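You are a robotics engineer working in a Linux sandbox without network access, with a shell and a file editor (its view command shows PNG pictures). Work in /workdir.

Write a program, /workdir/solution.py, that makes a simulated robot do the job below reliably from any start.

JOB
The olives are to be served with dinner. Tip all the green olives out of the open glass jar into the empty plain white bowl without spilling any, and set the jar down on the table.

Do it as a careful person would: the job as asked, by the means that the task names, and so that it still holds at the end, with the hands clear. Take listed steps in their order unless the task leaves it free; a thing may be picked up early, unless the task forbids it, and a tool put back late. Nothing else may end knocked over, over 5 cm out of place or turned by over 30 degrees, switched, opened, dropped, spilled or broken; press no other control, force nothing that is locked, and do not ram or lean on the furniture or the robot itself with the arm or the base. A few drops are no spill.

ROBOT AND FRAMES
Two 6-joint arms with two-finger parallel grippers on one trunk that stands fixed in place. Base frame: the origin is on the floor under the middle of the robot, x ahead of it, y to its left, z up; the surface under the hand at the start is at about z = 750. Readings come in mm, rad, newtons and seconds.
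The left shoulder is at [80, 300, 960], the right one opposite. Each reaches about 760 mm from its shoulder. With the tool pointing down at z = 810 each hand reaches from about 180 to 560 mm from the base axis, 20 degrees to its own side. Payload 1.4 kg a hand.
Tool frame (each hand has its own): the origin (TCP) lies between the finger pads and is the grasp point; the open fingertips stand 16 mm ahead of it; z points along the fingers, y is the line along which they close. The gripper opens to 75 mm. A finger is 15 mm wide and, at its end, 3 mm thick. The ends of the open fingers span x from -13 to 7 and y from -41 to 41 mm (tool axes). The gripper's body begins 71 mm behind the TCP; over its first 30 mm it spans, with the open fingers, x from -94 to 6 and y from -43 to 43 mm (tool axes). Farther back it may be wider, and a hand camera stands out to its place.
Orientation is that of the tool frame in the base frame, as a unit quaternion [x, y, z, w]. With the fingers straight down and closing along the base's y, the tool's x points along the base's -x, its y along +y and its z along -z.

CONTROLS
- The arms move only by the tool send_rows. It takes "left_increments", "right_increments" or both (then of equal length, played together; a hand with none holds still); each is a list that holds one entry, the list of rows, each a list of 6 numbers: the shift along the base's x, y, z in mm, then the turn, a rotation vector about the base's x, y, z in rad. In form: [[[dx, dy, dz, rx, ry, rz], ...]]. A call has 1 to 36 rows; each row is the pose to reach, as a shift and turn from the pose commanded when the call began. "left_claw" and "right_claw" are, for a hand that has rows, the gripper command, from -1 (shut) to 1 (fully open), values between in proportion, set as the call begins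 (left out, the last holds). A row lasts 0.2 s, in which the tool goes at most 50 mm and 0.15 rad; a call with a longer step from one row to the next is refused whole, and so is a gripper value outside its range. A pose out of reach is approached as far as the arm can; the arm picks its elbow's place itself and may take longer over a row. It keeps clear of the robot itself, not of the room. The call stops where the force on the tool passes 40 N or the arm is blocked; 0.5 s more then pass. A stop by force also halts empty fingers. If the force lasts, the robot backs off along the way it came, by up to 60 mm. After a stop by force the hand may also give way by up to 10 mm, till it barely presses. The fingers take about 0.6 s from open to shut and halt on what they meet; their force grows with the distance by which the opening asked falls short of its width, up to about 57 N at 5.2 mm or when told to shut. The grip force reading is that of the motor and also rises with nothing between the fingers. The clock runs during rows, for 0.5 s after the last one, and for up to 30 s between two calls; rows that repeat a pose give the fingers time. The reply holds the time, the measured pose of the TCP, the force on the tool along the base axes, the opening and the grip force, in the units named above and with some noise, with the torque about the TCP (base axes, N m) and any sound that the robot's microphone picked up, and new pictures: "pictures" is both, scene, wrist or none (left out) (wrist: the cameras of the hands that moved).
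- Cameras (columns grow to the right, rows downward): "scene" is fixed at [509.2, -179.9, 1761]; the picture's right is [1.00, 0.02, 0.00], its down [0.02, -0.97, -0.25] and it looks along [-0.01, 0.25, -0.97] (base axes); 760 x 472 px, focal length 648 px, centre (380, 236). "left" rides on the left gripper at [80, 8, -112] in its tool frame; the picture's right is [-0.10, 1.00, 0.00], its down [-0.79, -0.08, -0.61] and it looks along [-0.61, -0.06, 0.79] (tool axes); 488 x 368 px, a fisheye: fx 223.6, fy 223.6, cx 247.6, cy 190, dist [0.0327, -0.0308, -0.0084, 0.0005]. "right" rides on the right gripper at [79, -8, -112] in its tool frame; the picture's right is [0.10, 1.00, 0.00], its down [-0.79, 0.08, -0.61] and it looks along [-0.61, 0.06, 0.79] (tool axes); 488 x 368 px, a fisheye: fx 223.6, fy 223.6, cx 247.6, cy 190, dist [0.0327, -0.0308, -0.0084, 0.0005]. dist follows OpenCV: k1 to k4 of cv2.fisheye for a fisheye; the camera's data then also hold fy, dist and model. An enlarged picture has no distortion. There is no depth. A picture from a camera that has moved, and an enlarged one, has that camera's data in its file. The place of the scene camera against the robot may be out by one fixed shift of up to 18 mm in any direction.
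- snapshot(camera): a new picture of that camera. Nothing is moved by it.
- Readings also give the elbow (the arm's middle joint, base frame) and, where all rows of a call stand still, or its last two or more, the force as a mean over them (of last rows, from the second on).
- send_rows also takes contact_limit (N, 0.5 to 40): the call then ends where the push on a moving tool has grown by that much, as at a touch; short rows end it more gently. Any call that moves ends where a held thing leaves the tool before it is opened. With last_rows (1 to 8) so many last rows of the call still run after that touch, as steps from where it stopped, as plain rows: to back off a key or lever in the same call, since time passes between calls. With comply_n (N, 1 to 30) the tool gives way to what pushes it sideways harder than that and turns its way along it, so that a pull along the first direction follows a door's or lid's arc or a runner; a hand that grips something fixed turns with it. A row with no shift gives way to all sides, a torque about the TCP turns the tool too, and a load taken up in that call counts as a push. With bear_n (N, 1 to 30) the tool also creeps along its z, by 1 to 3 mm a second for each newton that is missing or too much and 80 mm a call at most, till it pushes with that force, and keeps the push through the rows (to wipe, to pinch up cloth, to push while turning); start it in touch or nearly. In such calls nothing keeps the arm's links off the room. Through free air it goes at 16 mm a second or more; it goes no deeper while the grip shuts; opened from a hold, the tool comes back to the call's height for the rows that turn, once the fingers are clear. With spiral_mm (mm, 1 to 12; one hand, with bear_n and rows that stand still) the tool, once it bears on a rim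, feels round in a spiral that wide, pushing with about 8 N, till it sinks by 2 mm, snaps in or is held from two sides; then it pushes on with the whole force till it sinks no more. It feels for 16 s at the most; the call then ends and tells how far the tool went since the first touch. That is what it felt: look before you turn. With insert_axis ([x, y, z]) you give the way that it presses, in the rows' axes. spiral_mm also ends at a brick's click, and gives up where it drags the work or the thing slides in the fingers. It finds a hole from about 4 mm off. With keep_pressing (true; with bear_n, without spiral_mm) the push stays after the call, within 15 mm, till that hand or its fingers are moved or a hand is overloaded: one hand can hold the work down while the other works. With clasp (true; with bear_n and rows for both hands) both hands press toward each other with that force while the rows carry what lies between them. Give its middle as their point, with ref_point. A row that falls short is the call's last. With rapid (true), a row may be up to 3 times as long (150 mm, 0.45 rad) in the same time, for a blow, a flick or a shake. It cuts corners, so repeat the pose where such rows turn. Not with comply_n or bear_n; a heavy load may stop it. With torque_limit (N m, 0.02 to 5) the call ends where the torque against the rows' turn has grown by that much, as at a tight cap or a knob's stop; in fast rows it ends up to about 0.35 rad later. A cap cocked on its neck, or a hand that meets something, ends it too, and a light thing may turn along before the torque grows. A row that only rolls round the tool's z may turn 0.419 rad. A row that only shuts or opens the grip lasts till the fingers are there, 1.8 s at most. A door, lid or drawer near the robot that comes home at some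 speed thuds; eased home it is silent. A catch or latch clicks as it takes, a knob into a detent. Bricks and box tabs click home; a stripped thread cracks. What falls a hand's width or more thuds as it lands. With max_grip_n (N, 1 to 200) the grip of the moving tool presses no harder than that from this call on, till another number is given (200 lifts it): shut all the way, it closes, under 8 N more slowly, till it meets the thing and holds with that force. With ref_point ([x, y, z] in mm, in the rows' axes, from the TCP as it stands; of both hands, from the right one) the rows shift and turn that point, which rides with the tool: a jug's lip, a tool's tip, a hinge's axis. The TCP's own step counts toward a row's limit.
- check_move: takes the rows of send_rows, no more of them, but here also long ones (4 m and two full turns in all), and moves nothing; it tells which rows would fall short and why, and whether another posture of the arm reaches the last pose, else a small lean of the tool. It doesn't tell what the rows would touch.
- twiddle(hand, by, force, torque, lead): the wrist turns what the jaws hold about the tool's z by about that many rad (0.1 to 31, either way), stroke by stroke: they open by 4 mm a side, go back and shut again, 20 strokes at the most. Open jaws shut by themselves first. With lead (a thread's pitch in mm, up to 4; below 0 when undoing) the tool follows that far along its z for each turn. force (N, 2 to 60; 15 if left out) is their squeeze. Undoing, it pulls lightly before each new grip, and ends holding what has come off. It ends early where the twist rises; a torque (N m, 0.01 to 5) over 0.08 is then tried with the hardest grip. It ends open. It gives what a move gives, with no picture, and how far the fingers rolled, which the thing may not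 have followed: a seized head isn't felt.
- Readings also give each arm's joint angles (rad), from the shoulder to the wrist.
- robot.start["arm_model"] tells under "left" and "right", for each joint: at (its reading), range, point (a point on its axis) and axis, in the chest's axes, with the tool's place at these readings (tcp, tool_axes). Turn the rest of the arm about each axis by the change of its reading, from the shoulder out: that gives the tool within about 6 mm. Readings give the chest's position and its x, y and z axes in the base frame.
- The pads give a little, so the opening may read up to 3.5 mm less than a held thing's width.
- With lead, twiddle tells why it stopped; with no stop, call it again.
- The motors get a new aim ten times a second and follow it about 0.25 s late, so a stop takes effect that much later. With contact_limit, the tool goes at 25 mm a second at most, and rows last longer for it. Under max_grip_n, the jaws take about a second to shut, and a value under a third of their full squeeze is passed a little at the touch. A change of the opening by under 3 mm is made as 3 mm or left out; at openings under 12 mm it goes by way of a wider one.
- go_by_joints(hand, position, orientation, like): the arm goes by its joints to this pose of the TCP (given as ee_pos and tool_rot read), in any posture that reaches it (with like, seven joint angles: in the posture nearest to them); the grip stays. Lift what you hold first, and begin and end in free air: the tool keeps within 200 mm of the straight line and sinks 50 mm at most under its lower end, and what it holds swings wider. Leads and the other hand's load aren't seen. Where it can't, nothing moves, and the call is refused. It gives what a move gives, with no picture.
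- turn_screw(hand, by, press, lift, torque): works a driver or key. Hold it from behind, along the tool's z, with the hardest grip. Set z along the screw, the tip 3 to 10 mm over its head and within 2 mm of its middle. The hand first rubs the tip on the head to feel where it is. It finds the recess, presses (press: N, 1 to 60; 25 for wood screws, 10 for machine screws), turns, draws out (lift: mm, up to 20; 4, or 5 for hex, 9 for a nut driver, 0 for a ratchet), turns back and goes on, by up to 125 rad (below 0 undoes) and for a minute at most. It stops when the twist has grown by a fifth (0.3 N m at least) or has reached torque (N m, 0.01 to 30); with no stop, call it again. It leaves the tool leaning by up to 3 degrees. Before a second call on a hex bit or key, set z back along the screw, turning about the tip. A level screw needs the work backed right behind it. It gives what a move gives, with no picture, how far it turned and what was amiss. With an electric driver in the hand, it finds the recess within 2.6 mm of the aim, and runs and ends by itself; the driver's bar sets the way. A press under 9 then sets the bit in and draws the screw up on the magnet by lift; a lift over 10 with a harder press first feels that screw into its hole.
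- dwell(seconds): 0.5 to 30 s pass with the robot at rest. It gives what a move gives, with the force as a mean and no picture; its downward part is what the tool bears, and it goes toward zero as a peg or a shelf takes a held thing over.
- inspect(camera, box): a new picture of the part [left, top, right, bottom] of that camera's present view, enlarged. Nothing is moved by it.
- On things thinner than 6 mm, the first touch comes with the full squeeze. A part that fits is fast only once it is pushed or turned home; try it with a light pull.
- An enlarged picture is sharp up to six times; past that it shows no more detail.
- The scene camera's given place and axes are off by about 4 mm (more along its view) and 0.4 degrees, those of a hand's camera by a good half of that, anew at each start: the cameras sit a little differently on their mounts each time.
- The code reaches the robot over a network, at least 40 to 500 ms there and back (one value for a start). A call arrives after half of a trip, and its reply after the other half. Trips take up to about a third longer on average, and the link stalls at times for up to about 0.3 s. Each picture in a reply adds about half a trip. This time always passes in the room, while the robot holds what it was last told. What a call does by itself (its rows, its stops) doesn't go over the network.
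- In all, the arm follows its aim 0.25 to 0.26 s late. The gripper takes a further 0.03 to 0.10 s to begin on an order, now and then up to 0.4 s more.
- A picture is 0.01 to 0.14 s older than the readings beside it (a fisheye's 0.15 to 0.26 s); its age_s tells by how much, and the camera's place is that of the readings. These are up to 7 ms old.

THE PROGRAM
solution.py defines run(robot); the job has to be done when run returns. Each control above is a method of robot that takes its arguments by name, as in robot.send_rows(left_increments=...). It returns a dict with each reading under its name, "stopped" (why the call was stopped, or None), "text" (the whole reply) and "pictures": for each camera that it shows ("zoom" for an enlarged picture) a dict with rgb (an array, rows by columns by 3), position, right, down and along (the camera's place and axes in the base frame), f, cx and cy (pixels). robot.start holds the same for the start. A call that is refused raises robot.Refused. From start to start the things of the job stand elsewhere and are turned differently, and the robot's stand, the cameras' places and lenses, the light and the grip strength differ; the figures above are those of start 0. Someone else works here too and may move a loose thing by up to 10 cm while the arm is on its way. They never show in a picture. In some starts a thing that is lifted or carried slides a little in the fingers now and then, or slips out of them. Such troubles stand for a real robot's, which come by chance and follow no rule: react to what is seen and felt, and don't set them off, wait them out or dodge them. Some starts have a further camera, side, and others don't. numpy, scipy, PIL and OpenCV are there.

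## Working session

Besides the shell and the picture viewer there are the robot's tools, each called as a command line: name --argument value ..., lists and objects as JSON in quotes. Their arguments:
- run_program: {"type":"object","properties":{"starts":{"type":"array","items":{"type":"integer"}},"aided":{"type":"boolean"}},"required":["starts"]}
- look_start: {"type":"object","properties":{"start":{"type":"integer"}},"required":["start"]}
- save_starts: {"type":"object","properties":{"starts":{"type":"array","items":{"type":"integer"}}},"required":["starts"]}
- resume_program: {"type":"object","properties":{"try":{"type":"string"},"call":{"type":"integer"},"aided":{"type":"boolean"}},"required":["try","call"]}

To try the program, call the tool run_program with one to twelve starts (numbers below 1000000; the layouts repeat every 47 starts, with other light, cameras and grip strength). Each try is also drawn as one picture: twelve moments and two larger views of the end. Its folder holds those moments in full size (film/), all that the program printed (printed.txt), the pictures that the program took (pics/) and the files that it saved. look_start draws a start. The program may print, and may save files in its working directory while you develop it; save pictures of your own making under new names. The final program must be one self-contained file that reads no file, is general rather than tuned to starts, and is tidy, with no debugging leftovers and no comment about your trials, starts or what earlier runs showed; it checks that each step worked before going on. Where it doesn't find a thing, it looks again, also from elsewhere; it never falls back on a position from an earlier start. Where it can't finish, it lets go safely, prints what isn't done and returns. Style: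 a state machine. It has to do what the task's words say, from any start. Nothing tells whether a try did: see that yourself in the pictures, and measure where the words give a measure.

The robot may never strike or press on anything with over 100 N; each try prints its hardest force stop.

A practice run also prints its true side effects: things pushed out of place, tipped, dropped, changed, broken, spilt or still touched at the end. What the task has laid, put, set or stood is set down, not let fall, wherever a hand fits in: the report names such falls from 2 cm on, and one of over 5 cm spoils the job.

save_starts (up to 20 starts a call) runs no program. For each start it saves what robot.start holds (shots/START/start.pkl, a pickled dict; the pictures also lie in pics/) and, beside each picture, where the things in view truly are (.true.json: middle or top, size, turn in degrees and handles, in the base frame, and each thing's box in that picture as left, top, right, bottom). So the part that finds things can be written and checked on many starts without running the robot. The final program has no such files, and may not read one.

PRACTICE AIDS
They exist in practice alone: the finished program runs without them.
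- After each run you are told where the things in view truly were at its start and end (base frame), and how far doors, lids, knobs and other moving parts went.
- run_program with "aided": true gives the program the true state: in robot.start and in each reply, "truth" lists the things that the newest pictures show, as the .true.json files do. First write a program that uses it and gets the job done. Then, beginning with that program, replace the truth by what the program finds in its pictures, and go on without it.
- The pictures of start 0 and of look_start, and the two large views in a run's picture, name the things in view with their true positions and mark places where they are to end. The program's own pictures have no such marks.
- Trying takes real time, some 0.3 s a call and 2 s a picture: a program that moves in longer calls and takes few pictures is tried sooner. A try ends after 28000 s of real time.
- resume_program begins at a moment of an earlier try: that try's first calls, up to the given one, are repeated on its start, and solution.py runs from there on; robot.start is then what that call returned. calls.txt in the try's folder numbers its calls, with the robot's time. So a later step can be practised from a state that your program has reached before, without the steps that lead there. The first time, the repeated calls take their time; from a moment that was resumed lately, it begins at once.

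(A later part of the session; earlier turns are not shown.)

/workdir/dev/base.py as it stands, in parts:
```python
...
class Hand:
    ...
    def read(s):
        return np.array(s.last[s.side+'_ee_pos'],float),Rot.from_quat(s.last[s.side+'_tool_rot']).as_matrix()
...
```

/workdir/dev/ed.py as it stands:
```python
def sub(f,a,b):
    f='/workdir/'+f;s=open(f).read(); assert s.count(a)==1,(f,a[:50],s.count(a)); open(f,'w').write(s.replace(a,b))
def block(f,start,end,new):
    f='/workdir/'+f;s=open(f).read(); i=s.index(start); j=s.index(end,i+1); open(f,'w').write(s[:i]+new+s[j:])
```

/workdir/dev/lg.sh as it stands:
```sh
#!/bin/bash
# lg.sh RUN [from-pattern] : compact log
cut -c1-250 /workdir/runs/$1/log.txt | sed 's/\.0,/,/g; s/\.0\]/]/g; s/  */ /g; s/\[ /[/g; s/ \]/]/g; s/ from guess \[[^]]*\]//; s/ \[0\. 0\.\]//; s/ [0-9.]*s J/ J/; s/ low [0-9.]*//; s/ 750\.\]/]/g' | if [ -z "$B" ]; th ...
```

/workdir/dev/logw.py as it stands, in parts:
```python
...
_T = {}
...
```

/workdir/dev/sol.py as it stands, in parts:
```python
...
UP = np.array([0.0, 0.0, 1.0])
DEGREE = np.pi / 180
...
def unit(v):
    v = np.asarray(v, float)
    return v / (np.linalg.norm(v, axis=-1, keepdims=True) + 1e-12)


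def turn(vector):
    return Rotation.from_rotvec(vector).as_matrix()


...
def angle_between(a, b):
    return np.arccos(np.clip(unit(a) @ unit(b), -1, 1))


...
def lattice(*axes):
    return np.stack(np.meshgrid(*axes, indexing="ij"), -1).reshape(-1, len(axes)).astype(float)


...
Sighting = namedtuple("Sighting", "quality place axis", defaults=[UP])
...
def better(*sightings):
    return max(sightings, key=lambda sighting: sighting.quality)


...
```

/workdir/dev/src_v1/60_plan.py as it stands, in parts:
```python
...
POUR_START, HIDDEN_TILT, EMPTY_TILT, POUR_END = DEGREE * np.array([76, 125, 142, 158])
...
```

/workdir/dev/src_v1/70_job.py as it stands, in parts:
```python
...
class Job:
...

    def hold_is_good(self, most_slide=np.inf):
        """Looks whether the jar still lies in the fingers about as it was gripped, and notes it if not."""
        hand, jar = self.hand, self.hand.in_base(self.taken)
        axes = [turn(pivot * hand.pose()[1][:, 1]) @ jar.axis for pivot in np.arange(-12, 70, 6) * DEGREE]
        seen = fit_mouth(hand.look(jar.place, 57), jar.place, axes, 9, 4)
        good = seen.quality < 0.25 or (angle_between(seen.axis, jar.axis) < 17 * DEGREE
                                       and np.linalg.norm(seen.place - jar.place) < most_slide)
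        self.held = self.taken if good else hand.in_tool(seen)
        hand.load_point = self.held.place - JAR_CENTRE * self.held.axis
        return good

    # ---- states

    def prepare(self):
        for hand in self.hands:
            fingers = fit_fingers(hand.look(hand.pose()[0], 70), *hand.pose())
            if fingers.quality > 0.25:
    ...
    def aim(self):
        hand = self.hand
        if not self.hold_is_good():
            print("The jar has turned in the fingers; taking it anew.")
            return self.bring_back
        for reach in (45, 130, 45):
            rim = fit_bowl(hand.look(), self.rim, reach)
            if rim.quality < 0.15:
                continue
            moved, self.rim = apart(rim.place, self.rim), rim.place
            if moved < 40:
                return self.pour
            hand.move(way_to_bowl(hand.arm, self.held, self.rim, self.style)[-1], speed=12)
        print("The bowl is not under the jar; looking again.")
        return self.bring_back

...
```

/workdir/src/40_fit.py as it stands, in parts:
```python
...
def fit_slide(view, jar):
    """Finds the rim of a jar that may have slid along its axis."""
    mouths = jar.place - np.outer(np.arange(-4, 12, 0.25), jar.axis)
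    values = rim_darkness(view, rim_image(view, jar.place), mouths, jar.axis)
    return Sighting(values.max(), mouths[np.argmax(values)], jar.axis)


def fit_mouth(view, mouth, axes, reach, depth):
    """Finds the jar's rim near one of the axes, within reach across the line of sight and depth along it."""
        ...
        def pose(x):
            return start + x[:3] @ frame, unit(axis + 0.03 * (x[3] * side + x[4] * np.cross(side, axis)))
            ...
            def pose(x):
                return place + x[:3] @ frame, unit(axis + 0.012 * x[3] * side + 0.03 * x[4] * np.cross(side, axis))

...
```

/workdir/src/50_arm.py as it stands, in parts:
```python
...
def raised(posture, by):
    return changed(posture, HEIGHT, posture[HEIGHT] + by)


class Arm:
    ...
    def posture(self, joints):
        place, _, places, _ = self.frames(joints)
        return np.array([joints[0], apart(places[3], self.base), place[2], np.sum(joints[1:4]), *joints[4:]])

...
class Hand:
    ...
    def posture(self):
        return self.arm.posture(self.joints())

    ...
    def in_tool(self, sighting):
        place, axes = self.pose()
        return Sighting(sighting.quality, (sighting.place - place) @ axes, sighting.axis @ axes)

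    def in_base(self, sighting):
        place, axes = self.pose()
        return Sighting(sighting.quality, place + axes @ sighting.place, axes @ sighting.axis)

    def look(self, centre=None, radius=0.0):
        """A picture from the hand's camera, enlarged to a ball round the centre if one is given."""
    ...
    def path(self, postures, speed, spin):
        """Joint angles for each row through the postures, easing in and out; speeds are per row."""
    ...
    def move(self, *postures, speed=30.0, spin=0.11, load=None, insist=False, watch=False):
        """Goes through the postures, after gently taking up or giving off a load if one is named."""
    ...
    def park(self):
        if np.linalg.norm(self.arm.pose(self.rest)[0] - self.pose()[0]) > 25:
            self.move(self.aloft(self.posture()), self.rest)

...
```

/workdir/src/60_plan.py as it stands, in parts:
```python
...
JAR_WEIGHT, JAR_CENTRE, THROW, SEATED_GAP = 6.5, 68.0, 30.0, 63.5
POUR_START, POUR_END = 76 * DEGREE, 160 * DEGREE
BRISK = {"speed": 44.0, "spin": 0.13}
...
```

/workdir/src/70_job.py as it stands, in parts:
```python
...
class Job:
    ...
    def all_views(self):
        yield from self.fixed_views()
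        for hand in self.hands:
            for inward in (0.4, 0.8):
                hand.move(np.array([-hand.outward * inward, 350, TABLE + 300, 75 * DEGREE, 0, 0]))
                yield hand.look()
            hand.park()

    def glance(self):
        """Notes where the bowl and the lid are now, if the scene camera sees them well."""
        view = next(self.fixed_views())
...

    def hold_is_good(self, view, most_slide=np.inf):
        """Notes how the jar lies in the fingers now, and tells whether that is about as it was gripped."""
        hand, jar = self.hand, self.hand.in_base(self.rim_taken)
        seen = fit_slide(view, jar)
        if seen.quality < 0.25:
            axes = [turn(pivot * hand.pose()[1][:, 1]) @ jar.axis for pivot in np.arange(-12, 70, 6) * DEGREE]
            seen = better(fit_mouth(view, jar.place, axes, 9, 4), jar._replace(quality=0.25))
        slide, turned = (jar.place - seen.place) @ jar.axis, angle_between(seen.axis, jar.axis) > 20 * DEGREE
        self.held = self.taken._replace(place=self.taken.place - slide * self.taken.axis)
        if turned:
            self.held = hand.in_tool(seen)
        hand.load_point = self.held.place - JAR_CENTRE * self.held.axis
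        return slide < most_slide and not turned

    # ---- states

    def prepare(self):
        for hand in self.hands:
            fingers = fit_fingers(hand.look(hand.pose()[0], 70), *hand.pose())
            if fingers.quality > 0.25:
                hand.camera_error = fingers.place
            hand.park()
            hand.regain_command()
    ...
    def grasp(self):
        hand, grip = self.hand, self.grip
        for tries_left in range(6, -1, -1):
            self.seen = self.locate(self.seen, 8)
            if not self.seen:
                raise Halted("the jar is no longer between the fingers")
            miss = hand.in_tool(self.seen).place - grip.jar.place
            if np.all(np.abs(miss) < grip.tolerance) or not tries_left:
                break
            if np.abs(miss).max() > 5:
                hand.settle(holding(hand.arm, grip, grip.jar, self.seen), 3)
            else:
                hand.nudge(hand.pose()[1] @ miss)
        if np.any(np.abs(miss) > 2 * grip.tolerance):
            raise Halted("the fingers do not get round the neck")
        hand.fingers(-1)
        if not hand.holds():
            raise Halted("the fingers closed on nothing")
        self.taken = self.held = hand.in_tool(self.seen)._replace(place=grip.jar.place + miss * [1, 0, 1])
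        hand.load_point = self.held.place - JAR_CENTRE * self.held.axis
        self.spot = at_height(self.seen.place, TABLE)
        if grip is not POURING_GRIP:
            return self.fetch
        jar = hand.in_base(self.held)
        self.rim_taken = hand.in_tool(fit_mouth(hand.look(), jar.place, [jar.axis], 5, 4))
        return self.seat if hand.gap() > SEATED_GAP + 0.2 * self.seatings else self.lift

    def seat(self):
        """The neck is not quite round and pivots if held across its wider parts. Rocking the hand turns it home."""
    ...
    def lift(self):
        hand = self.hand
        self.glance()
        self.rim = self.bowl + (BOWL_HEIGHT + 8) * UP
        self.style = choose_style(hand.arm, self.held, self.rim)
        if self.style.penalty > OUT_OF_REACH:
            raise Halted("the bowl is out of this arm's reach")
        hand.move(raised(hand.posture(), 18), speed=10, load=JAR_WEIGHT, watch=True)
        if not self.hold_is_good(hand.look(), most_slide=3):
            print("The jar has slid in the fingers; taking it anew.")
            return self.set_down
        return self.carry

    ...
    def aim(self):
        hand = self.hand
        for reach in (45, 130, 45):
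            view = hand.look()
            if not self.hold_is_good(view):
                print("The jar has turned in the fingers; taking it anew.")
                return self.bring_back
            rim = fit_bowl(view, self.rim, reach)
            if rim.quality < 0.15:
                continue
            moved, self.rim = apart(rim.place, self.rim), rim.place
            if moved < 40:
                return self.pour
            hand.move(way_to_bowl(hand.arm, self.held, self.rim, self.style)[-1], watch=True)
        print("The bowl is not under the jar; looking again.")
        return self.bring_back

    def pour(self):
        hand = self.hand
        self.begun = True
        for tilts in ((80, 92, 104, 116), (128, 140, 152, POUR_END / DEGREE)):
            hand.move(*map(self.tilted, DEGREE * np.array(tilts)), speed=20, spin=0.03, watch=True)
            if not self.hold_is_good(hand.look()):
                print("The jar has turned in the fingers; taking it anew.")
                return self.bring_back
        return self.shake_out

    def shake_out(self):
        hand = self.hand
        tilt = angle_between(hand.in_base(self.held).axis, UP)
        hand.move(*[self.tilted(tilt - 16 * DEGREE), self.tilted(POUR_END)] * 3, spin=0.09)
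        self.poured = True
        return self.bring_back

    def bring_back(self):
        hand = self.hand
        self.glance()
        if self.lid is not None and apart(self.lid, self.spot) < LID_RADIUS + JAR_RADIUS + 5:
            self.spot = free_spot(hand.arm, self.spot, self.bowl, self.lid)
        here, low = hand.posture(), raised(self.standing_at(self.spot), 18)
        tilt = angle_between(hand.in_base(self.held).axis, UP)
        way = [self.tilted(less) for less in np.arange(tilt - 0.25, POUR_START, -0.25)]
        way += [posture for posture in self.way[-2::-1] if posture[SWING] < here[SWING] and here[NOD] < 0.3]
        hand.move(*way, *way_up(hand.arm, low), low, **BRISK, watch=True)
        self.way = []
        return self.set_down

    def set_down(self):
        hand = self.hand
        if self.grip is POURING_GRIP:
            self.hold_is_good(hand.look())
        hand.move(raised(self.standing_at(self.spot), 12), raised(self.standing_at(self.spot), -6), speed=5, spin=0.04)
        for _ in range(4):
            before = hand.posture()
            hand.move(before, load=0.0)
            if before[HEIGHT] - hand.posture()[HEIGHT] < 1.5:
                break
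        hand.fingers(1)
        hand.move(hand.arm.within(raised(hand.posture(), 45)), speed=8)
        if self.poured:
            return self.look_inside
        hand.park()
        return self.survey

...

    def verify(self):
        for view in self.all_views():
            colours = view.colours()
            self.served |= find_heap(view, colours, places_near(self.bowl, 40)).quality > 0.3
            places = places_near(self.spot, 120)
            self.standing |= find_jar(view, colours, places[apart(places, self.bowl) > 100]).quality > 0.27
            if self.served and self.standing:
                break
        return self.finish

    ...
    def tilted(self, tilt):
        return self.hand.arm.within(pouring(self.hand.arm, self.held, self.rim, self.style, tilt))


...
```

View /workdir/view/a.png

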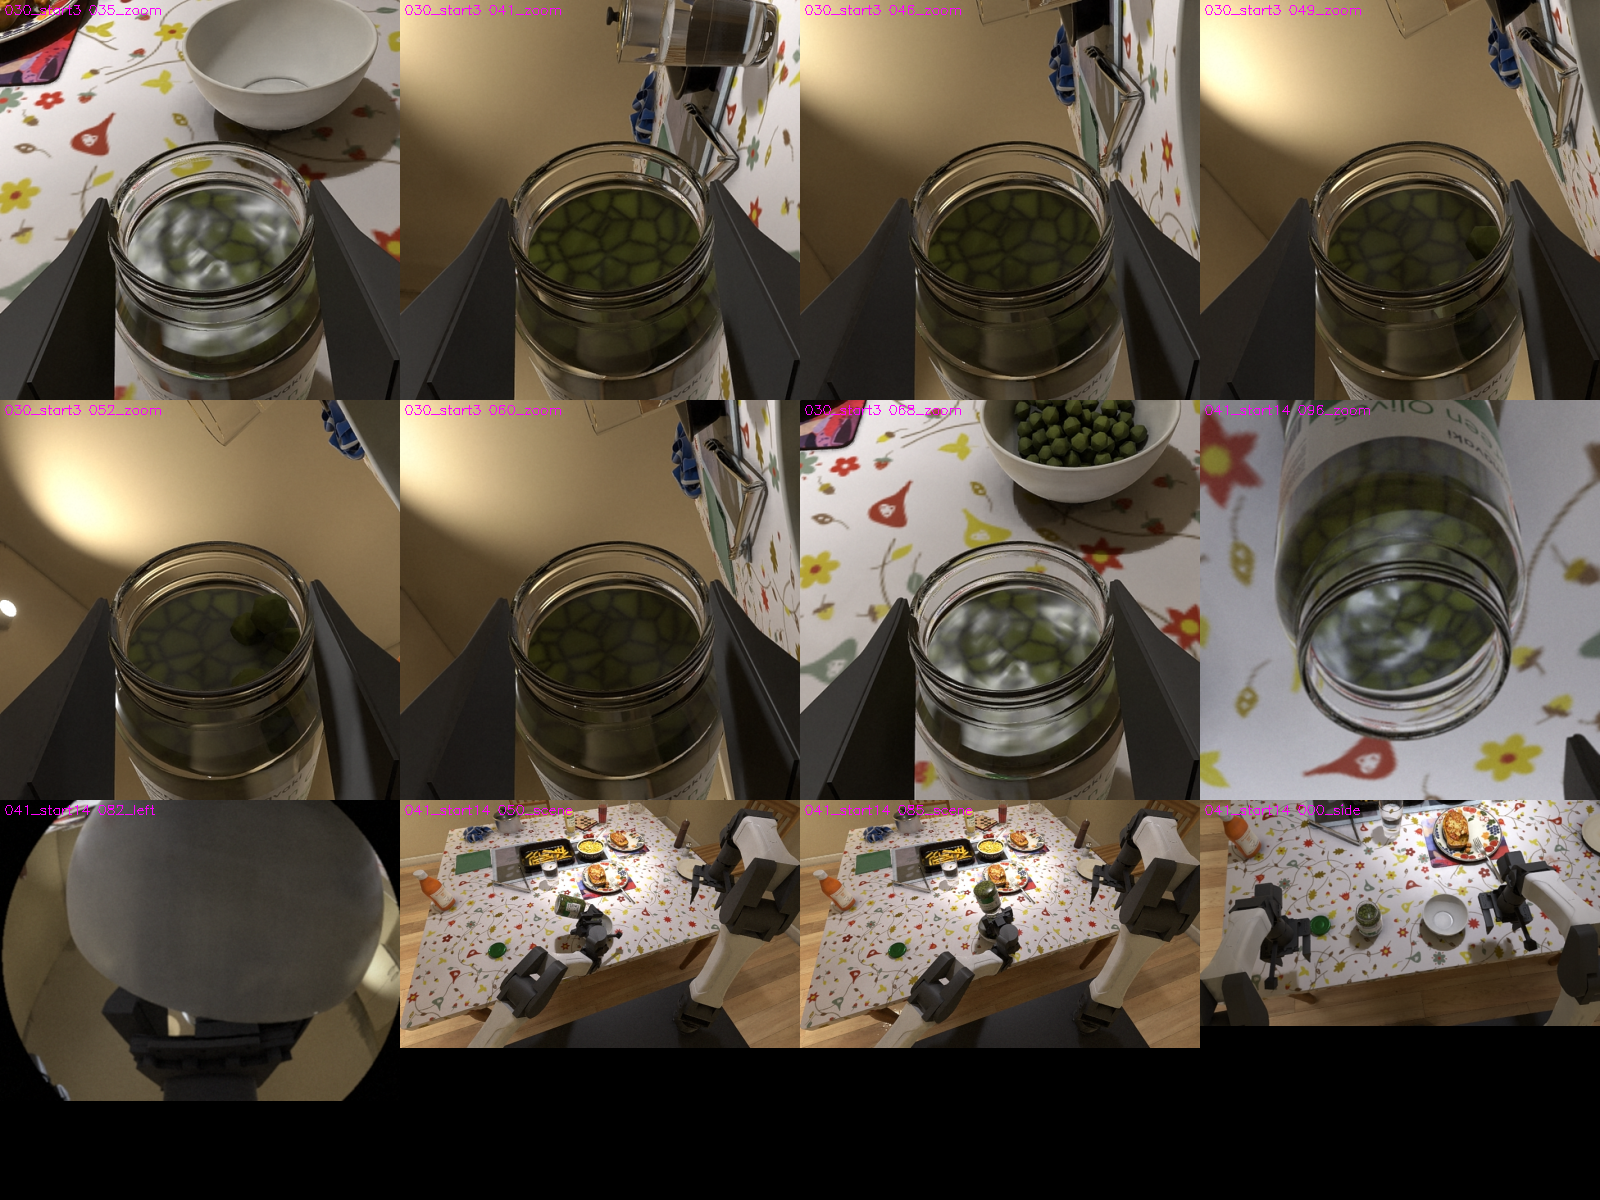

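```bash
cd /workdir; python3 - <<'E'
import sys; sys.path.insert(0,'dev')
from ed import *
block('src/70_job.py','    def hold_is_good','    # ---- states','''    def hold_is_good(self, most_slide=np.inf):
        """Notes how the jar lies in the fingers now, and tells whether that is about as it was gripped."""
        hand, jar = self.hand, self.hand.in_base(self.rim_taken)
        view = hand.look(jar.place, 57)
        seen = fit_slide(view, jar)
        if seen.quality < 0.6 * jar.quality:
            axes = [turn(pivot * hand.pose()[1][:, 1]) @ jar.axis for pivot in np.arange(-12, 70, 6) * DEGREE]
            seen = better(fit_mouth(view, jar.place, axes, 9, 4), jar._replace(quality=0.25))
        slide, turned = (jar.place - seen.place) @ jar.axis, angle_between(seen.axis, jar.axis) > 20 * DEGREE
        self.held = self.taken._replace(place=self.taken.place - slide * self.taken.axis)
        if turned:
            self.held = hand.in_tool(seen)
        hand.load_point = self.held.place - JAR_CENTRE * self.held.axis
        return slide < most_slide and not turned

''')
sub('src/70_job.py','''        jar = hand.in_base(self.held)
        self.rim_taken = hand.in_tool(fit_mouth(hand.look(), jar.place, [jar.axis], 5, 4))
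''','')
sub('src/70_job.py','''        hand.move(raised(hand.posture(), 18), speed=10, load=JAR_WEIGHT, watch=True)
        if not self.hold_is_good(hand.look(), most_slide=3):
''','''        jar = hand.in_base(self.held)
        self.rim_taken = hand.in_tool(fit_mouth(hand.look(jar.place, 57), jar.place, [jar.axis], 6, 4))
        hand.move(raised(hand.posture(), 18), speed=10, load=JAR_WEIGHT)
        if not self.hold_is_good(most_slide=3):
''')
sub('src/70_job.py','''            view = hand.look()
            if not self.hold_is_good(view):
                print("The jar has turned in the fingers; taking it anew.")
                return self.bring_back
            rim = fit_bowl(view, self.rim, reach)
''','''            rim = fit_bowl(hand.look(), self.rim, reach)
''')
block('src/70_job.py','    def pour(self)','    def bring_back','''    def pour(self):
        self.begun = True
        self.hand.move(*map(self.tilted, np.linspace(POUR_START, POUR_END, 8)[1:]), speed=20, spin=0.03)
        return self.shake_out

    def shake_out(self):
        hand = self.hand
        tilt = angle_between(hand.in_base(self.held).axis, UP)
        shaking = [self.tilted(tilt - 16 * DEGREE), self.tilted(POUR_END)] * 3
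        hand.move(*shaking, *map(self.tilted, np.linspace(tilt, RESTING_TILT, 4)[1:]), spin=0.09)
        self.poured = self.hold_is_good() and tilt > EMPTY_TILT
        if not self.poured:
            print("The jar did not tip far enough; taking it anew.")
        return self.bring_back

''')
sub('src/70_job.py','low, **BRISK, watch=True)','low, **BRISK)')
sub('src/70_job.py','self.hold_is_good(hand.look())','self.hold_is_good()')
block('src/70_job.py','''        if self.poured:
            return self.look_inside''','    def verify','''        hand.park()
        return self.verify if self.poured else self.survey

''')
sub('src/60_plan.py','POUR_START, POUR_END = 76 * DEGREE, 160 * DEGREE','POUR_START, RESTING_TILT, EMPTY_TILT, POUR_END = DEGREE * np.array([76, 108, 145, 160])')
sub('src/40_fit.py','''    mouths = jar.place - np.outer(np.arange(-4, 12, 0.25), jar.axis)
''','''    frame = np.array([-jar.axis, unit(np.cross(jar.axis, jar.place - view.place))])
    mouths = jar.place + lattice(np.arange(-4, 12, 0.25), np.arange(-5, 5.1, 0.5)) @ frame
''')
open('dev/x9.py','w').write(open('dev/logw.py').read()+'''
_fb = fit_bowl
def fit_bowl(view, near, reach):
    _fb(view, near, reach)
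    return Sighting(1.0, np.array(_T["cereal bowl"]["centre"], float) + [-5, 0, 34 + 8])
''')
E
dev/build.sh x9
```

```text
1196 solution.py
```

run_program --starts '[0,1,2,4,5,8,25,30,36,43]' --aided true

```text
start 0: the program ran to its end; ended at 203 s after 91 calls; force stops 0; side effects: pickle jar tipped; picture: runs/042_start0/film.png
truly, at the start (base frame, mm): jar of green olives middle [684.0, 201.0, 816.0], turned -161.0 degrees; cereal bowl middle [602.0, -66.0, 784.0], turned -52.0 degrees; lid middle [550.0, 250.0, 757.0], turned -90.0 degrees; dinner fork middle [705.0, -383.0, 772.0], turned 19.0 degrees; piece of stuffing middle [763.0, -320.0, 769.0], turned -51.0 degrees; piece of stuffing middle [784.0, -327.0, 768.0], turned -90.0 degrees
truly, at the end (base frame, mm): jar of green olives middle [483.0, 179.0, 792.0], turned -140.0 degrees; cereal bowl middle [602.0, -69.0, 784.0], turned -52.0 degrees; lid middle [550.0, 250.0, 757.0], turned -90.0 degrees
truly, parts that move: burger sauce bottle flip lid turns from 0 (shut) to 150 (open) degrees: -0 at the start, -0 to -0 on the way, -0 at the end; tongs arm turns from 0 (shut) to 44 (open) degrees: -0 at the start, -0 to -0 on the way, -0 at the end
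Trouble in 'pour': stopped in row 8 (left hand): the held thing left the tool; the commanded pose is now the measured one
The jar is not where it was; looking again.
The jar is not where it was; looking again.
The jar is not where it was; looking again.
The jar is not where it was; looking again.
The jar is not where it was; looking again.
The jar is not where it was; looking again.
The jar is not where it was; looking again.
Giving up: too many attempts to survey.
Not done: the olives are not all known to be in the bowl.

start 1: the program ran to its end; ended at 198 s after 87 calls; force stops 0; side effects: pickle jar tipped; picture: runs/042_start1/film.png
truly, at the start (base frame, mm): jar of green olives middle [676.0, 103.0, 816.0], turned -160.0 degrees; cereal bowl middle [673.0, -111.0, 784.0], turned 55.0 degrees; lid middle [500.0, 200.0, 757.0], turned -90.0 degrees; dinner fork middle [655.0, -433.0, 772.0], turned 19.0 degrees; piece of stuffing middle [713.0, -370.0, 769.0], turned -51.0 degrees; piece of stuffing middle [734.0, -377.0, 768.0], turned -90.0 degrees; place mat middle [781.0, -376.0, 752.0], turned -90.0 degrees; dinner plate middle [790.0, -384.0, 765.0], turned -90.0 degrees; stuffed squash middle [803.0, -339.0, 783.0]
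truly, at the end (base frame, mm): jar of green olives middle [503.0, 5.0, 792.0], turned -127.0 degrees; cereal bowl middle [673.0, -111.0, 784.0], turned 55.0 degrees; lid middle [500.0, 200.0, 757.0], turned -90.0 degrees; dinner fork middle [655.0, -433.0, 772.0], turned 19.0 degrees
truly, parts that move: tongs arm turns from 0 (shut) to 44 (open) degrees: -0 at the start, -0 to -0 on the way, -0 at the end; burger sauce bottle flip lid turns from 0 (shut) to 150 (open) degrees: -0 at the start, -0 to -0 on the way, -0 at the end
Trouble in 'fetch': stopped in row 17 (left hand): the held thing left the tool; the commanded pose is now the measured one
Done: the olives are in the bowl and the jar stands on the table.

start 2: the program ran to its end; ended at 86 s after 35 calls; force stops 0; side effects: none; picture: runs/042_start2/film.png
truly, at the start (base frame, mm): jar of green olives middle [485.0, 98.0, 816.0], turned 50.0 degrees; cereal bowl middle [448.0, -74.0, 784.0], turned -156.0 degrees; lid middle [500.0, 300.0, 757.0], turned -90.0 degrees; dinner fork middle [655.0, -333.0, 772.0], turned 19.0 degrees; piece of stuffing middle [713.0, -270.0, 769.0], turned -51.0 degrees; piece of stuffing middle [734.0, -277.0, 768.0], turned -90.0 degrees; place mat middle [781.0, -276.0, 752.0], turned -90.0 degrees; dinner plate middle [790.0, -284.0, 765.0], turned -90.0 degrees; stuffed squash middle [803.0, -239.0, 783.0]
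truly, at the end (base frame, mm): jar of green olives middle [485.0, 95.0, 816.0], turned 43.0 degrees; cereal bowl middle [448.0, -74.0, 784.0], turned -156.0 degrees; lid middle [500.0, 300.0, 757.0], turned -90.0 degrees; dinner fork middle [655.0, -333.0, 772.0], turned 19.0 degrees
Done: the olives are in the bowl and the jar stands on the table.

start 4: the program ran to its end; ended at 192 s after 86 calls; force stops 0; side effects: none; picture: runs/042_start4/film.png
truly, at the start (base frame, mm): jar of green olives middle [656.0, 54.0, 816.0], turned -101.0 degrees; cereal bowl middle [591.0, -183.0, 784.0], turned -57.0 degrees; lid middle [600.0, 250.0, 757.0], turned -90.0 degrees; dinner fork middle [755.0, -383.0, 772.0], turned 19.0 degrees; piece of stuffing middle [813.0, -320.0, 769.0], turned -51.0 degrees
truly, at the end (base frame, mm): jar of green olives middle [475.0, 0.0, 816.0], turned -116.0 degrees; cereal bowl middle [512.0, -191.0, 784.0], turned -57.0 degrees; lid middle [600.0, 250.0, 757.0], turned -90.0 degrees
truly, parts that move: tongs arm turns from 0 (shut) to 44 (open) degrees: -0 at the start, -0 to -0 on the way, -0 at the end
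Done: the olives are in the bowl and the jar stands on the table.

start 5: the program ran to its end; ended at 168 s after 63 calls; force stops 0; side effects: none; picture: runs/042_start5/film.png
truly, at the start (base frame, mm): jar of green olives middle [725.0, 100.0, 816.0], turned 130.0 degrees; cereal bowl middle [564.0, -156.0, 784.0], turned -21.0 degrees; lid middle [550.0, 250.0, 757.0], turned -90.0 degrees; dinner fork middle [705.0, -383.0, 772.0], turned 19.0 degrees; piece of stuffing middle [763.0, -320.0, 769.0], turned -51.0 degrees; piece of stuffing middle [784.0, -327.0, 768.0], turned -90.0 degrees
truly, at the end (base frame, mm): jar of green olives middle [550.0, 111.0, 816.0], turned 135.0 degrees; cereal bowl middle [564.0, -156.0, 784.0], turned -21.0 degrees; lid middle [550.0, 250.0, 757.0], turned -90.0 degrees
truly, parts that move: tongs arm turns from 0 (shut) to 44 (open) degrees: -0 at the start, -0 to -0 on the way, -0 at the end; burger sauce bottle flip lid turns from 0 (shut) to 150 (open) degrees: -0 at the start, -0 to -0 on the way, -0 at the end
Done: the olives are in the bowl and the jar stands on the table.

start 8: the program ran to its end; ended at 68 s after 37 calls; force stops 0; side effects: pickle jar tipped; spilled 9 ml or g; spilled 9 ml, and the words allow no drop; something was spilt; picture: runs/042_start8/film.png
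truly, at the start (base frame, mm): jar of green olives middle [592.0, 191.0, 816.0], turned 29.0 degrees; cereal bowl middle [517.0, -49.0, 784.0], turned 122.0 degrees; lid middle [550.0, 300.0, 757.0], turned -90.0 degrees; dinner fork middle [705.0, -333.0, 772.0], turned 19.0 degrees; piece of stuffing middle [763.0, -270.0, 769.0], turned -51.0 degrees; piece of stuffing middle [784.0, -277.0, 768.0], turned -90.0 degrees
truly, at the end (base frame, mm): jar of green olives middle [759.0, -31.0, 792.0], turned -72.0 degrees; cereal bowl middle [510.0, -47.0, 784.0], turned 122.0 degrees; lid middle [550.0, 300.0, 757.0], turned -90.0 degrees
truly, parts that move: burger sauce bottle flip lid turns from 0 (shut) to 150 (open) degrees: -0 at the start, -0 to -0 on the way, -0 at the end; tongs arm turns from 0 (shut) to 44 (open) degrees: -0 at the start, -0 to -0 on the way, -0 at the end
Trouble in 'carry': stopped in row 16 (left hand): the held thing left the tool; the commanded pose is now the measured one
The jar is out of reach.
Not done: the olives are not all known to be in the bowl.

start 25: the program ran to its end; ended at 96 s after 45 calls; force stops 0; side effects: none; picture: runs/042_start25/film.png
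truly, at the start (base frame, mm): jar of green olives middle [556.0, 157.0, 816.0], turned -166.0 degrees; cereal bowl middle [595.0, -48.0, 784.0], turned -128.0 degrees; lid middle [600.0, 300.0, 757.0], turned -90.0 degrees; dinner fork middle [755.0, -333.0, 772.0], turned 19.0 degrees; piece of stuffing middle [813.0, -270.0, 769.0], turned -51.0 degrees
truly, at the end (base frame, mm): jar of green olives middle [561.0, 161.0, 816.0], turned -159.0 degrees; cereal bowl middle [595.0, -48.0, 784.0], turned -128.0 degrees; lid middle [600.0, 300.0, 757.0], turned -90.0 degrees
Done: the olives are in the bowl and the jar stands on the table.

start 30: the program ran to its end; ended at 106 s after 50 calls; force stops 0; side effects: pickle jar tipped; spilled 2 ml, and the words allow no drop; picture: runs/042_start30/film.png
truly, at the start (base frame, mm): jar of green olives middle [477.0, 59.0, 816.0], turned -42.0 degrees; cereal bowl middle [601.0, -188.0, 784.0], turned 17.0 degrees; lid middle [550.0, 250.0, 757.0], turned -90.0 degrees; dinner fork middle [705.0, -383.0, 772.0], turned 19.0 degrees; piece of stuffing middle [763.0, -320.0, 769.0], turned -51.0 degrees; piece of stuffing middle [784.0, -327.0, 768.0], turned -90.0 degrees
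truly, at the end (base frame, mm): jar of green olives middle [352.0, 462.0, 41.0], turned -138.0 degrees; cereal bowl middle [602.0, -192.0, 784.0], turned 17.0 degrees; lid middle [550.0, 250.0, 757.0], turned -90.0 degrees
Trouble in 'bring_back': stopped in row 10 (right hand): the held thing left the tool; the commanded pose is now the measured one
Not done: the jar is not seen standing on the table.

start 36: the program ran to its end; ended at 255 s after 130 calls; force stops 0; side effects: cereal bowl tipped; cereal bowl was pushed out of place; picture: runs/042_start36/film.png
truly, at the start (base frame, mm): jar of green olives middle [422.0, 146.0, 816.0], turned 167.0 degrees; cereal bowl middle [406.0, -77.0, 784.0], turned -107.0 degrees; lid middle [500.0, 250.0, 757.0], turned -90.0 degrees; dinner fork middle [655.0, -383.0, 772.0], turned 19.0 degrees; piece of stuffing middle [713.0, -320.0, 769.0], turned -51.0 degrees; piece of stuffing middle [734.0, -327.0, 768.0], turned -90.0 degrees; place mat middle [781.0, -326.0, 752.0], turned -90.0 degrees; dinner plate middle [790.0, -334.0, 765.0], turned -90.0 degrees; stuffed squash middle [803.0, -289.0, 783.0]
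truly, at the end (base frame, mm): jar of green olives middle [450.0, -40.0, 830.0], turned -122.0 degrees; cereal bowl middle [431.0, -57.0, 798.0], turned -95.0 degrees; lid middle [500.0, 250.0, 757.0], turned -90.0 degrees; dinner fork middle [655.0, -383.0, 772.0], turned 19.0 degrees
Trouble in 'carry': stopped in row 25 (left hand): the held thing left the tool; the commanded pose is now the measured one
The jar or the bowl is not in sight; looking again.
The jar or the bowl is not in sight; looking again.
The jar or the bowl is not in sight; looking again.
The jar or the bowl is not in sight; looking again.
The jar or the bowl is not in sight; looking again.
The jar or the bowl is not in sight; looking again.
The jar or the bowl is not in sight; looking again.
The jar or the bowl is not in sight; looking again.
Giving up: too many attempts to survey.
Not done: the olives are not all known to be in the bowl.

start 43: the program ran to its end; ended at 99 s after 42 calls; force stops 0; side effects: none; picture: runs/042_start43/film.png
truly, at the start (base frame, mm): jar of green olives middle [538.0, -50.0, 816.0], turned 62.0 degrees; cereal bowl middle [561.0, -237.0, 784.0], turned 165.0 degrees; lid middle [550.0, 200.0, 757.0], turned -90.0 degrees; dinner fork middle [705.0, -433.0, 772.0], turned 19.0 degrees; piece of stuffing middle [763.0, -370.0, 769.0], turned -51.0 degrees; piece of stuffing middle [784.0, -377.0, 768.0], turned -90.0 degrees
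truly, at the end (base frame, mm): jar of green olives middle [530.0, -44.0, 816.0], turned 64.0 degrees; cereal bowl middle [561.0, -237.0, 784.0], turned 165.0 degrees; lid middle [550.0, 200.0, 757.0], turned -90.0 degrees; dinner fork middle [705.0, -433.0, 772.0], turned 19.0 degrees
Done: the olives are in the bowl and the jar stands on the table.
```

```bash
cd /workdir; for s in 0 1 8 30 36; do echo "#### $s"; dev/lg.sh 042_start$s | grep -B3 -A18 '== lift' | grep -v find_ | cut -c1-190; done
```

```text
#### 0
 #50 move t 89.8 n 5 [535.6 111.5 885.5] err [0.4 1. -0.4] wr [85.7 -76.7 -90.6] sag 0.017 W 0.0 gap 74.9 J[546, 106, 816] tilt 0
 #51 fit_mouth q 0.66 [535.3 105.2 886.] [-5.5 -3.2] off [0.9 0.1 -1.4] lean [0.4 -5. 1.7] J[546, 106, 816] tilt 0
 #52 fingers -1 63.2 57.0 [536. 111.4 885.8] J[545, 106, 817] tilt 0
== lift #52 left jar [538.1 107.5] bowl [600. -60.] lid [548. 258.] 
 #54 fit_mouth q 0.52 [534.5 104.6 885.6] [-5.4 -2.2] off [0.3 1.3 -0.7] lean [0.4 -4.1 1.6] J[545, 106, 817] tilt 0
 #55 move t 96.0 n 12 [535. 111.5 906.2] err [-1. 0.2 2.4] wr [84.4 -77.6 -92.2] sag 0.111 W 6.1 gap 63.2 J[544, 106, 835] tilt 1
 #56 fit_slide q 0.58 [533.6 104.7 905.8] [-5.2 -1.6] SLIDE 0.2 J[544, 106, 835] tilt 1
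== carry #56 left jar [538.1 107.5] bowl [600. -60.] lid [548. 258.] 
 #57 move t 102.4 n 28 [560. -71. 946.4] err [-0.2 -1.2 0.9] wr [0.7 64.6 -106.7] sag 0.106 W 6.0 gap 62.8 J[583, 6, 908] tilt 72
== aim #57 left jar [538.1 107.5] bowl [600. -60.] lid [548. 258.] Style(swing=65, nods=(0, -11), penalty=0) 
 #57 fit_bowl q 0.57 [592.7 -69.2 831.2] J[583, 6, 908] tilt 72
== pour #57 left jar [538.1 107.5] bowl [600. -60.] lid [548. 258.] 
 #58 move t 105.0 n 36 [583.8 -43.9 948.7] err [-7.3 27.3 58.2] wr [-6.7 65.2 -95.2] sag 0.002 W 0.0 gap 0.0 J[474, 171, 792] tilt 90
== recover #58 left jar [538.1 107.5] bowl [600. -60.] lid [548. 258.] 
 #59 move t 107.6 n 10 [584.7 -45.2 1004.9] err [0.7 -1.4 -5.1] wr [-6.1 65. -95.2] sag 0.021 W 0.0 gap 0.0 J[483, 179, 792] tilt 90
 #60 fingers 1 74.9 0.1 [584.7 -45.4 1005.6] J[483, 179, 792] tilt 90
 #61 move t 116.3 n 30 [337.7 494.6 1009.] err [2.4 1.9 -1.] wr [89.3 0. -0.] sag 0.008 W 0.0 gap 74.9 J[483, 179, 792] tilt 90
== survey #63 left jar [538.1 107.5] bowl [600. -60.] lid [548. 258.] 
#### 1
 #66 move t 132.2 n 5 [517.8 -28. 879.7] err [0.3 -0.9 -0.2] wr [84. -70.6 -97.5] sag 0.014 W 0.0 gap 74.9 J[506, -22, 816] tilt 0
 #67 fit_mouth q 0.64 [522.9 -32.5 878.4] [4.5 -0.5] off [-0.1 0.3 -0.6] lean [-0.3 0.6 -1.2] J[506, -22, 816] tilt 0
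 #68 fingers -1 63.1 54.8 [518.2 -29.2 880.4] J[507, -22, 817] tilt 0
== lift #68 right jar [503.7 -27.7] bowl [680. -120.] lid [506. 192.] 
 #70 fit_mouth q 0.44 [523.5 -31.5 879.6] [3.7 -2.3] off [-0. -1.5 -1.9] lean [0.1 -0.4 0.5] J[507, -22, 817] tilt 0
 #71 move t 138.3 n 12 [518. -28.9 901.4] err [-0.1 0.2 2.6] wr [84.7 -71.4 -96.7] sag 0.114 W 6.1 gap 63.1 J[506, -24, 836] tilt 0
 #72 fit_slide q 0.59 [523.3 -31.2 900.4] [3.4 -2.1] SLIDE 0.2 J[506, -24, 836] tilt 0
== carry #72 right jar [503.7 -27.7] bowl [680. -120.] lid [506. 192.] 
 #73 move t 145.1 n 30 [659.2 -155.7 949.3] err [-3. 2.2 3.5] wr [0.2 65.3 -103.5] sag 0.107 W 5.6 gap 62.9 J[583, -97, 946] tilt 65
== aim #73 right jar [503.7 -27.7] bowl [680. -120.] lid [506. 192.] Style(swing=65, nods=(0, -11), penalty=0) 
 #73 fit_bowl q 0.35 [684.4 -123.4 806.3] J[583, -97, 946] tilt 65
== pour #73 right jar [503.7 -27.7] bowl [680. -120.] lid [506. 192.] 
 #75 move t 157.8 n 20 [669.3 -120. 902.5] err [1.7 0.6 11.1] wr [-12.5 65.1 -6.2] sag 0.084 W 4.2 gap 62.9 J[617, -84, 992] tilt 149
== shake_out #75 right jar [503.7 -27.7] bowl [680. -120.] lid [506. 192.] 
 #76 move t 165.8 n 36 [649.7 -106.5 896.7] err [0.5 -0.1 -0.] wr [-3.2 65.2 -67.6] sag 0.069 W 4.2 gap 62.9 J[566, -53, 934] tilt 97
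 #77 fit_slide q 0.35 [648.6 -99.3 896.] [44.7 -30.2] SLIDE 4.0 J[566, -53, 934] tilt 97
== bring_back #77 right jar [503.7 -27.7] bowl [680. -120.] lid [506. 192.] 
 #79 move t 173.8 n 35 [517.6 -26. 908.3] err [-0.3 2.3 6.7] wr [82.7 -72.1 -97.2] sag 0.049 W 3.2 gap 62.9 J[502, -18, 839] tilt 4
#### 8
== grasp #15 left jar [588.5 198.5] bowl [510. -52.] lid [544. 296.] 
 #16 fit_mouth q 0.78 [590.3 198.3 891.8] [2.1 2.6] off [-1.2 -0.9 -1.4] lean [-0.1 -1.3 -0.3] J[592, 191, 816] tilt 0
 #17 fingers -1 63.2 57.0 [589.3 204.3 893.1] J[592, 190, 816] tilt 0
== lift #17 left jar [588.5 198.5] bowl [510. -52.] lid [544. 296.] 
 #19 fit_mouth q 0.53 [589.8 196.6 891.1] [1.5 2.9] off [-1.7 0.8 0.5] lean [0.2 -1.6 0.7] J[591, 190, 816] tilt 0
 #20 move t 30.9 n 12 [588.3 205.5 914.] err [-0.9 0.5 3.2] wr [83.5 -80.7 -99.8] sag 0.106 W 6.0 gap 63.2 J[591, 190, 835] tilt 1
 #21 fit_slide q 0.39 [588.8 197.7 912.2] [1.8 4.4] SLIDE 0.0 J[591, 190, 835] tilt 1
== carry #21 left jar [588.5 198.5] bowl [512. -54.] lid [544. 296.] 
 #22 move t 35.0 n 29 [509. -54.2 1020.6] err [37.3 7. 74.6] wr [-11.6 -43.1 -104.5] sag 0.002 W 0.0 gap 0.0 J[757, -24, 792] tilt 90
== recover #22 left jar [588.5 198.5] bowl [512. -54.] lid [544. 296.] 
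 #23 move t 36.7 n 5 [509.5 -54.5 1007.7] err [0.2 -0.2 -2.3] wr [-11.2 -43.2 -104.5] sag 0.003 W 0.0 gap 0.0 J[759, -31, 792] tilt 90
 #24 fingers 1 74.9 0.1 [508.8 -54.1 1007.9] J[759, -31, 792] tilt 90
 #25 move t 44.9 n 28 [337.7 495.2 1008.8] err [2.6 2.5 -1.2] wr [89.1 0.3 -0.] sag 0.002 W 0.0 gap 74.9 J[759, -31, 792] tilt 90
== survey #27 left jar [588.5 198.5] bowl [512. -54.] lid [544. 296.] 
#### 30
 #20 move t 32.5 n 5 [463.7 71.4 890.1] err [-0.7 1.2 0.] wr [84.4 -76.4 -96.4] sag 0.012 W 0.0 gap 75.0 J[477, 59, 816] tilt 0
 #21 fit_mouth q 0.81 [469.8 68.3 889.1] [-0.5 1.2] off [-0.5 -0.1 -0.6] lean [-0.1 -0.4 -0.2] J[477, 59, 816] tilt 0
 #22 fingers -1 63.3 51.6 [463.6 71.3 890.2] J[477, 59, 817] tilt 0
== lift #22 right jar [470.1 67.5] bowl [602. -180.] lid [550. 250.] 
 #24 fit_mouth q 0.52 [469. 68. 889.1] [-1.7 0.8] off [-0.7 0.4 -1.] lean [0.2 0.4 0.7] J[477, 59, 817] tilt 0
 #25 move t 38.6 n 12 [464. 71. 919.4] err [0.5 -0.5 10.6] wr [85.3 -77.6 -94.9] sag 0.104 W 5.0 gap 63.1 J[477, 61, 844] tilt 1
 #26 fit_slide q 0.38 [469.4 67.7 918.2] [-2.9 0.9] SLIDE 0.2 J[477, 61, 844] tilt 1
== carry #26 right jar [470.1 67.5] bowl [602. -178.] lid [552. 250.] 
 #27 move t 45.2 n 29 [581.5 -213.9 942.4] err [-0.7 0.3 -3.5] wr [1.3 64.7 -105.2] sag 0.083 W 5.6 gap 62.9 J[533, -160, 921] tilt 76
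== aim #27 right jar [470.1 67.5] bowl [602. -178.] lid [552. 250.] Style(swing=65, nods=(0, -11), penalty=0) 
 #27 fit_bowl q 0.55 [607.1 -184.4 815.9] J[533, -160, 921] tilt 76
== pour #27 right jar [470.1 67.5] bowl [602. -178.] lid [552. 250.] 
 #29 move t 57.8 n 19 [596.8 -196.9 900.6] err [2.3 0.5 9.4] wr [-12.8 65. -7.4] sag 0.074 W 4.0 gap 62.9 J[584, -171, 968] tilt 160
== shake_out #29 right jar [470.1 67.5] bowl [602. -178.] lid [552. 250.] 
 #30 move t 65.7 n 36 [578.7 -182. 893.9] err [0.5 -0.7 -2.7] wr [-2.8 64.9 -68.9] sag 0.060 W 4.5 gap 62.9 J[531, -128, 914] tilt 109
 #31 fit_slide q 0.16 [576.3 -171.1 897.2] [39.9 -36.7] SLIDE 8.5 J[531, -128, 914] tilt 109
 #31 fit_mouth q 0.32 [582.2 -174.4 889.] [45.1 -28.9] off [0.2 4.9 0.8] lean [0.6 -8.9 2.3] J[531, -128, 914] tilt 109
== bring_back #31 right jar [470.1 67.5] bowl [602. -178.] lid [552. 250.] 
#### 36
 #22 move t 34.8 n 5 [418.3 146.8 879.4] err [-1. -0.1 -0.9] wr [82.9 -71.9 -93.4] sag 0.010 W 0.0 gap 74.9 J[423, 145, 816] tilt 0
 #23 fit_mouth q 0.69 [419.4 137.9 879.2] [-4.9 -1.5] off [1.5 -0.4 1.2] lean [0.3 1.9 1.2] J[423, 145, 816] tilt 0
 #24 fingers -1 63.4 56.0 [418.7 146.6 880.4] J[423, 145, 817] tilt 0
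== lift #24 left jar [417.4 143.] bowl [392. -82.] lid None 
 #26 fit_mouth q 0.41 [419.7 138.3 879.3] [-4. -0.9] off [0.4 -0.3 0.9] lean [0.4 2.3 1.5] J[423, 145, 817] tilt 0
 #27 move t 40.6 n 12 [419. 147.4 899.4] err [-0. 0.5 0.5] wr [84.2 -72.7 -93.4] sag 0.110 W 6.4 gap 63.0 J[422, 144, 834] tilt 1
 #28 fit_slide q 0.48 [419.5 139. 898.3] [-4.2 -0.3] SLIDE 0.0 J[422, 144, 834] tilt 1
== carry #28 left jar [417.4 143.] bowl [392. -82.] lid None 
 #29 move t 47.0 n 29 [377.8 -111.4 983.5] err [29.3 -25.9 38.2] wr [-6.5 66. -106.] sag 0.002 W 0.0 gap 0.0 J[446, -36, 831] tilt 19
== recover #29 left jar [417.4 143.] bowl [392. -82.] lid None 
 #30 move t 49.0 n 7 [378.9 -111.1 1009.3] err [1.1 -0. -0.7] wr [-6.3 65.9 -105.9] sag 0.016 W 0.0 gap 0.0 J[450, -40, 830] tilt 20
 #31 fingers 1 74.9 0.0 [378.8 -111. 1009.9] J[450, -40, 830] tilt 20
 #32 move t 58.0 n 32 [338.9 494.7 1010.6] err [3.8 1.8 0.6] wr [88.9 -0.1 -0.2] sag 0.013 W 0.0 gap 74.9 J[450, -40, 830] tilt 20
== survey #34 left jar [417.4 143.] bowl [392. -82.] lid None 
```

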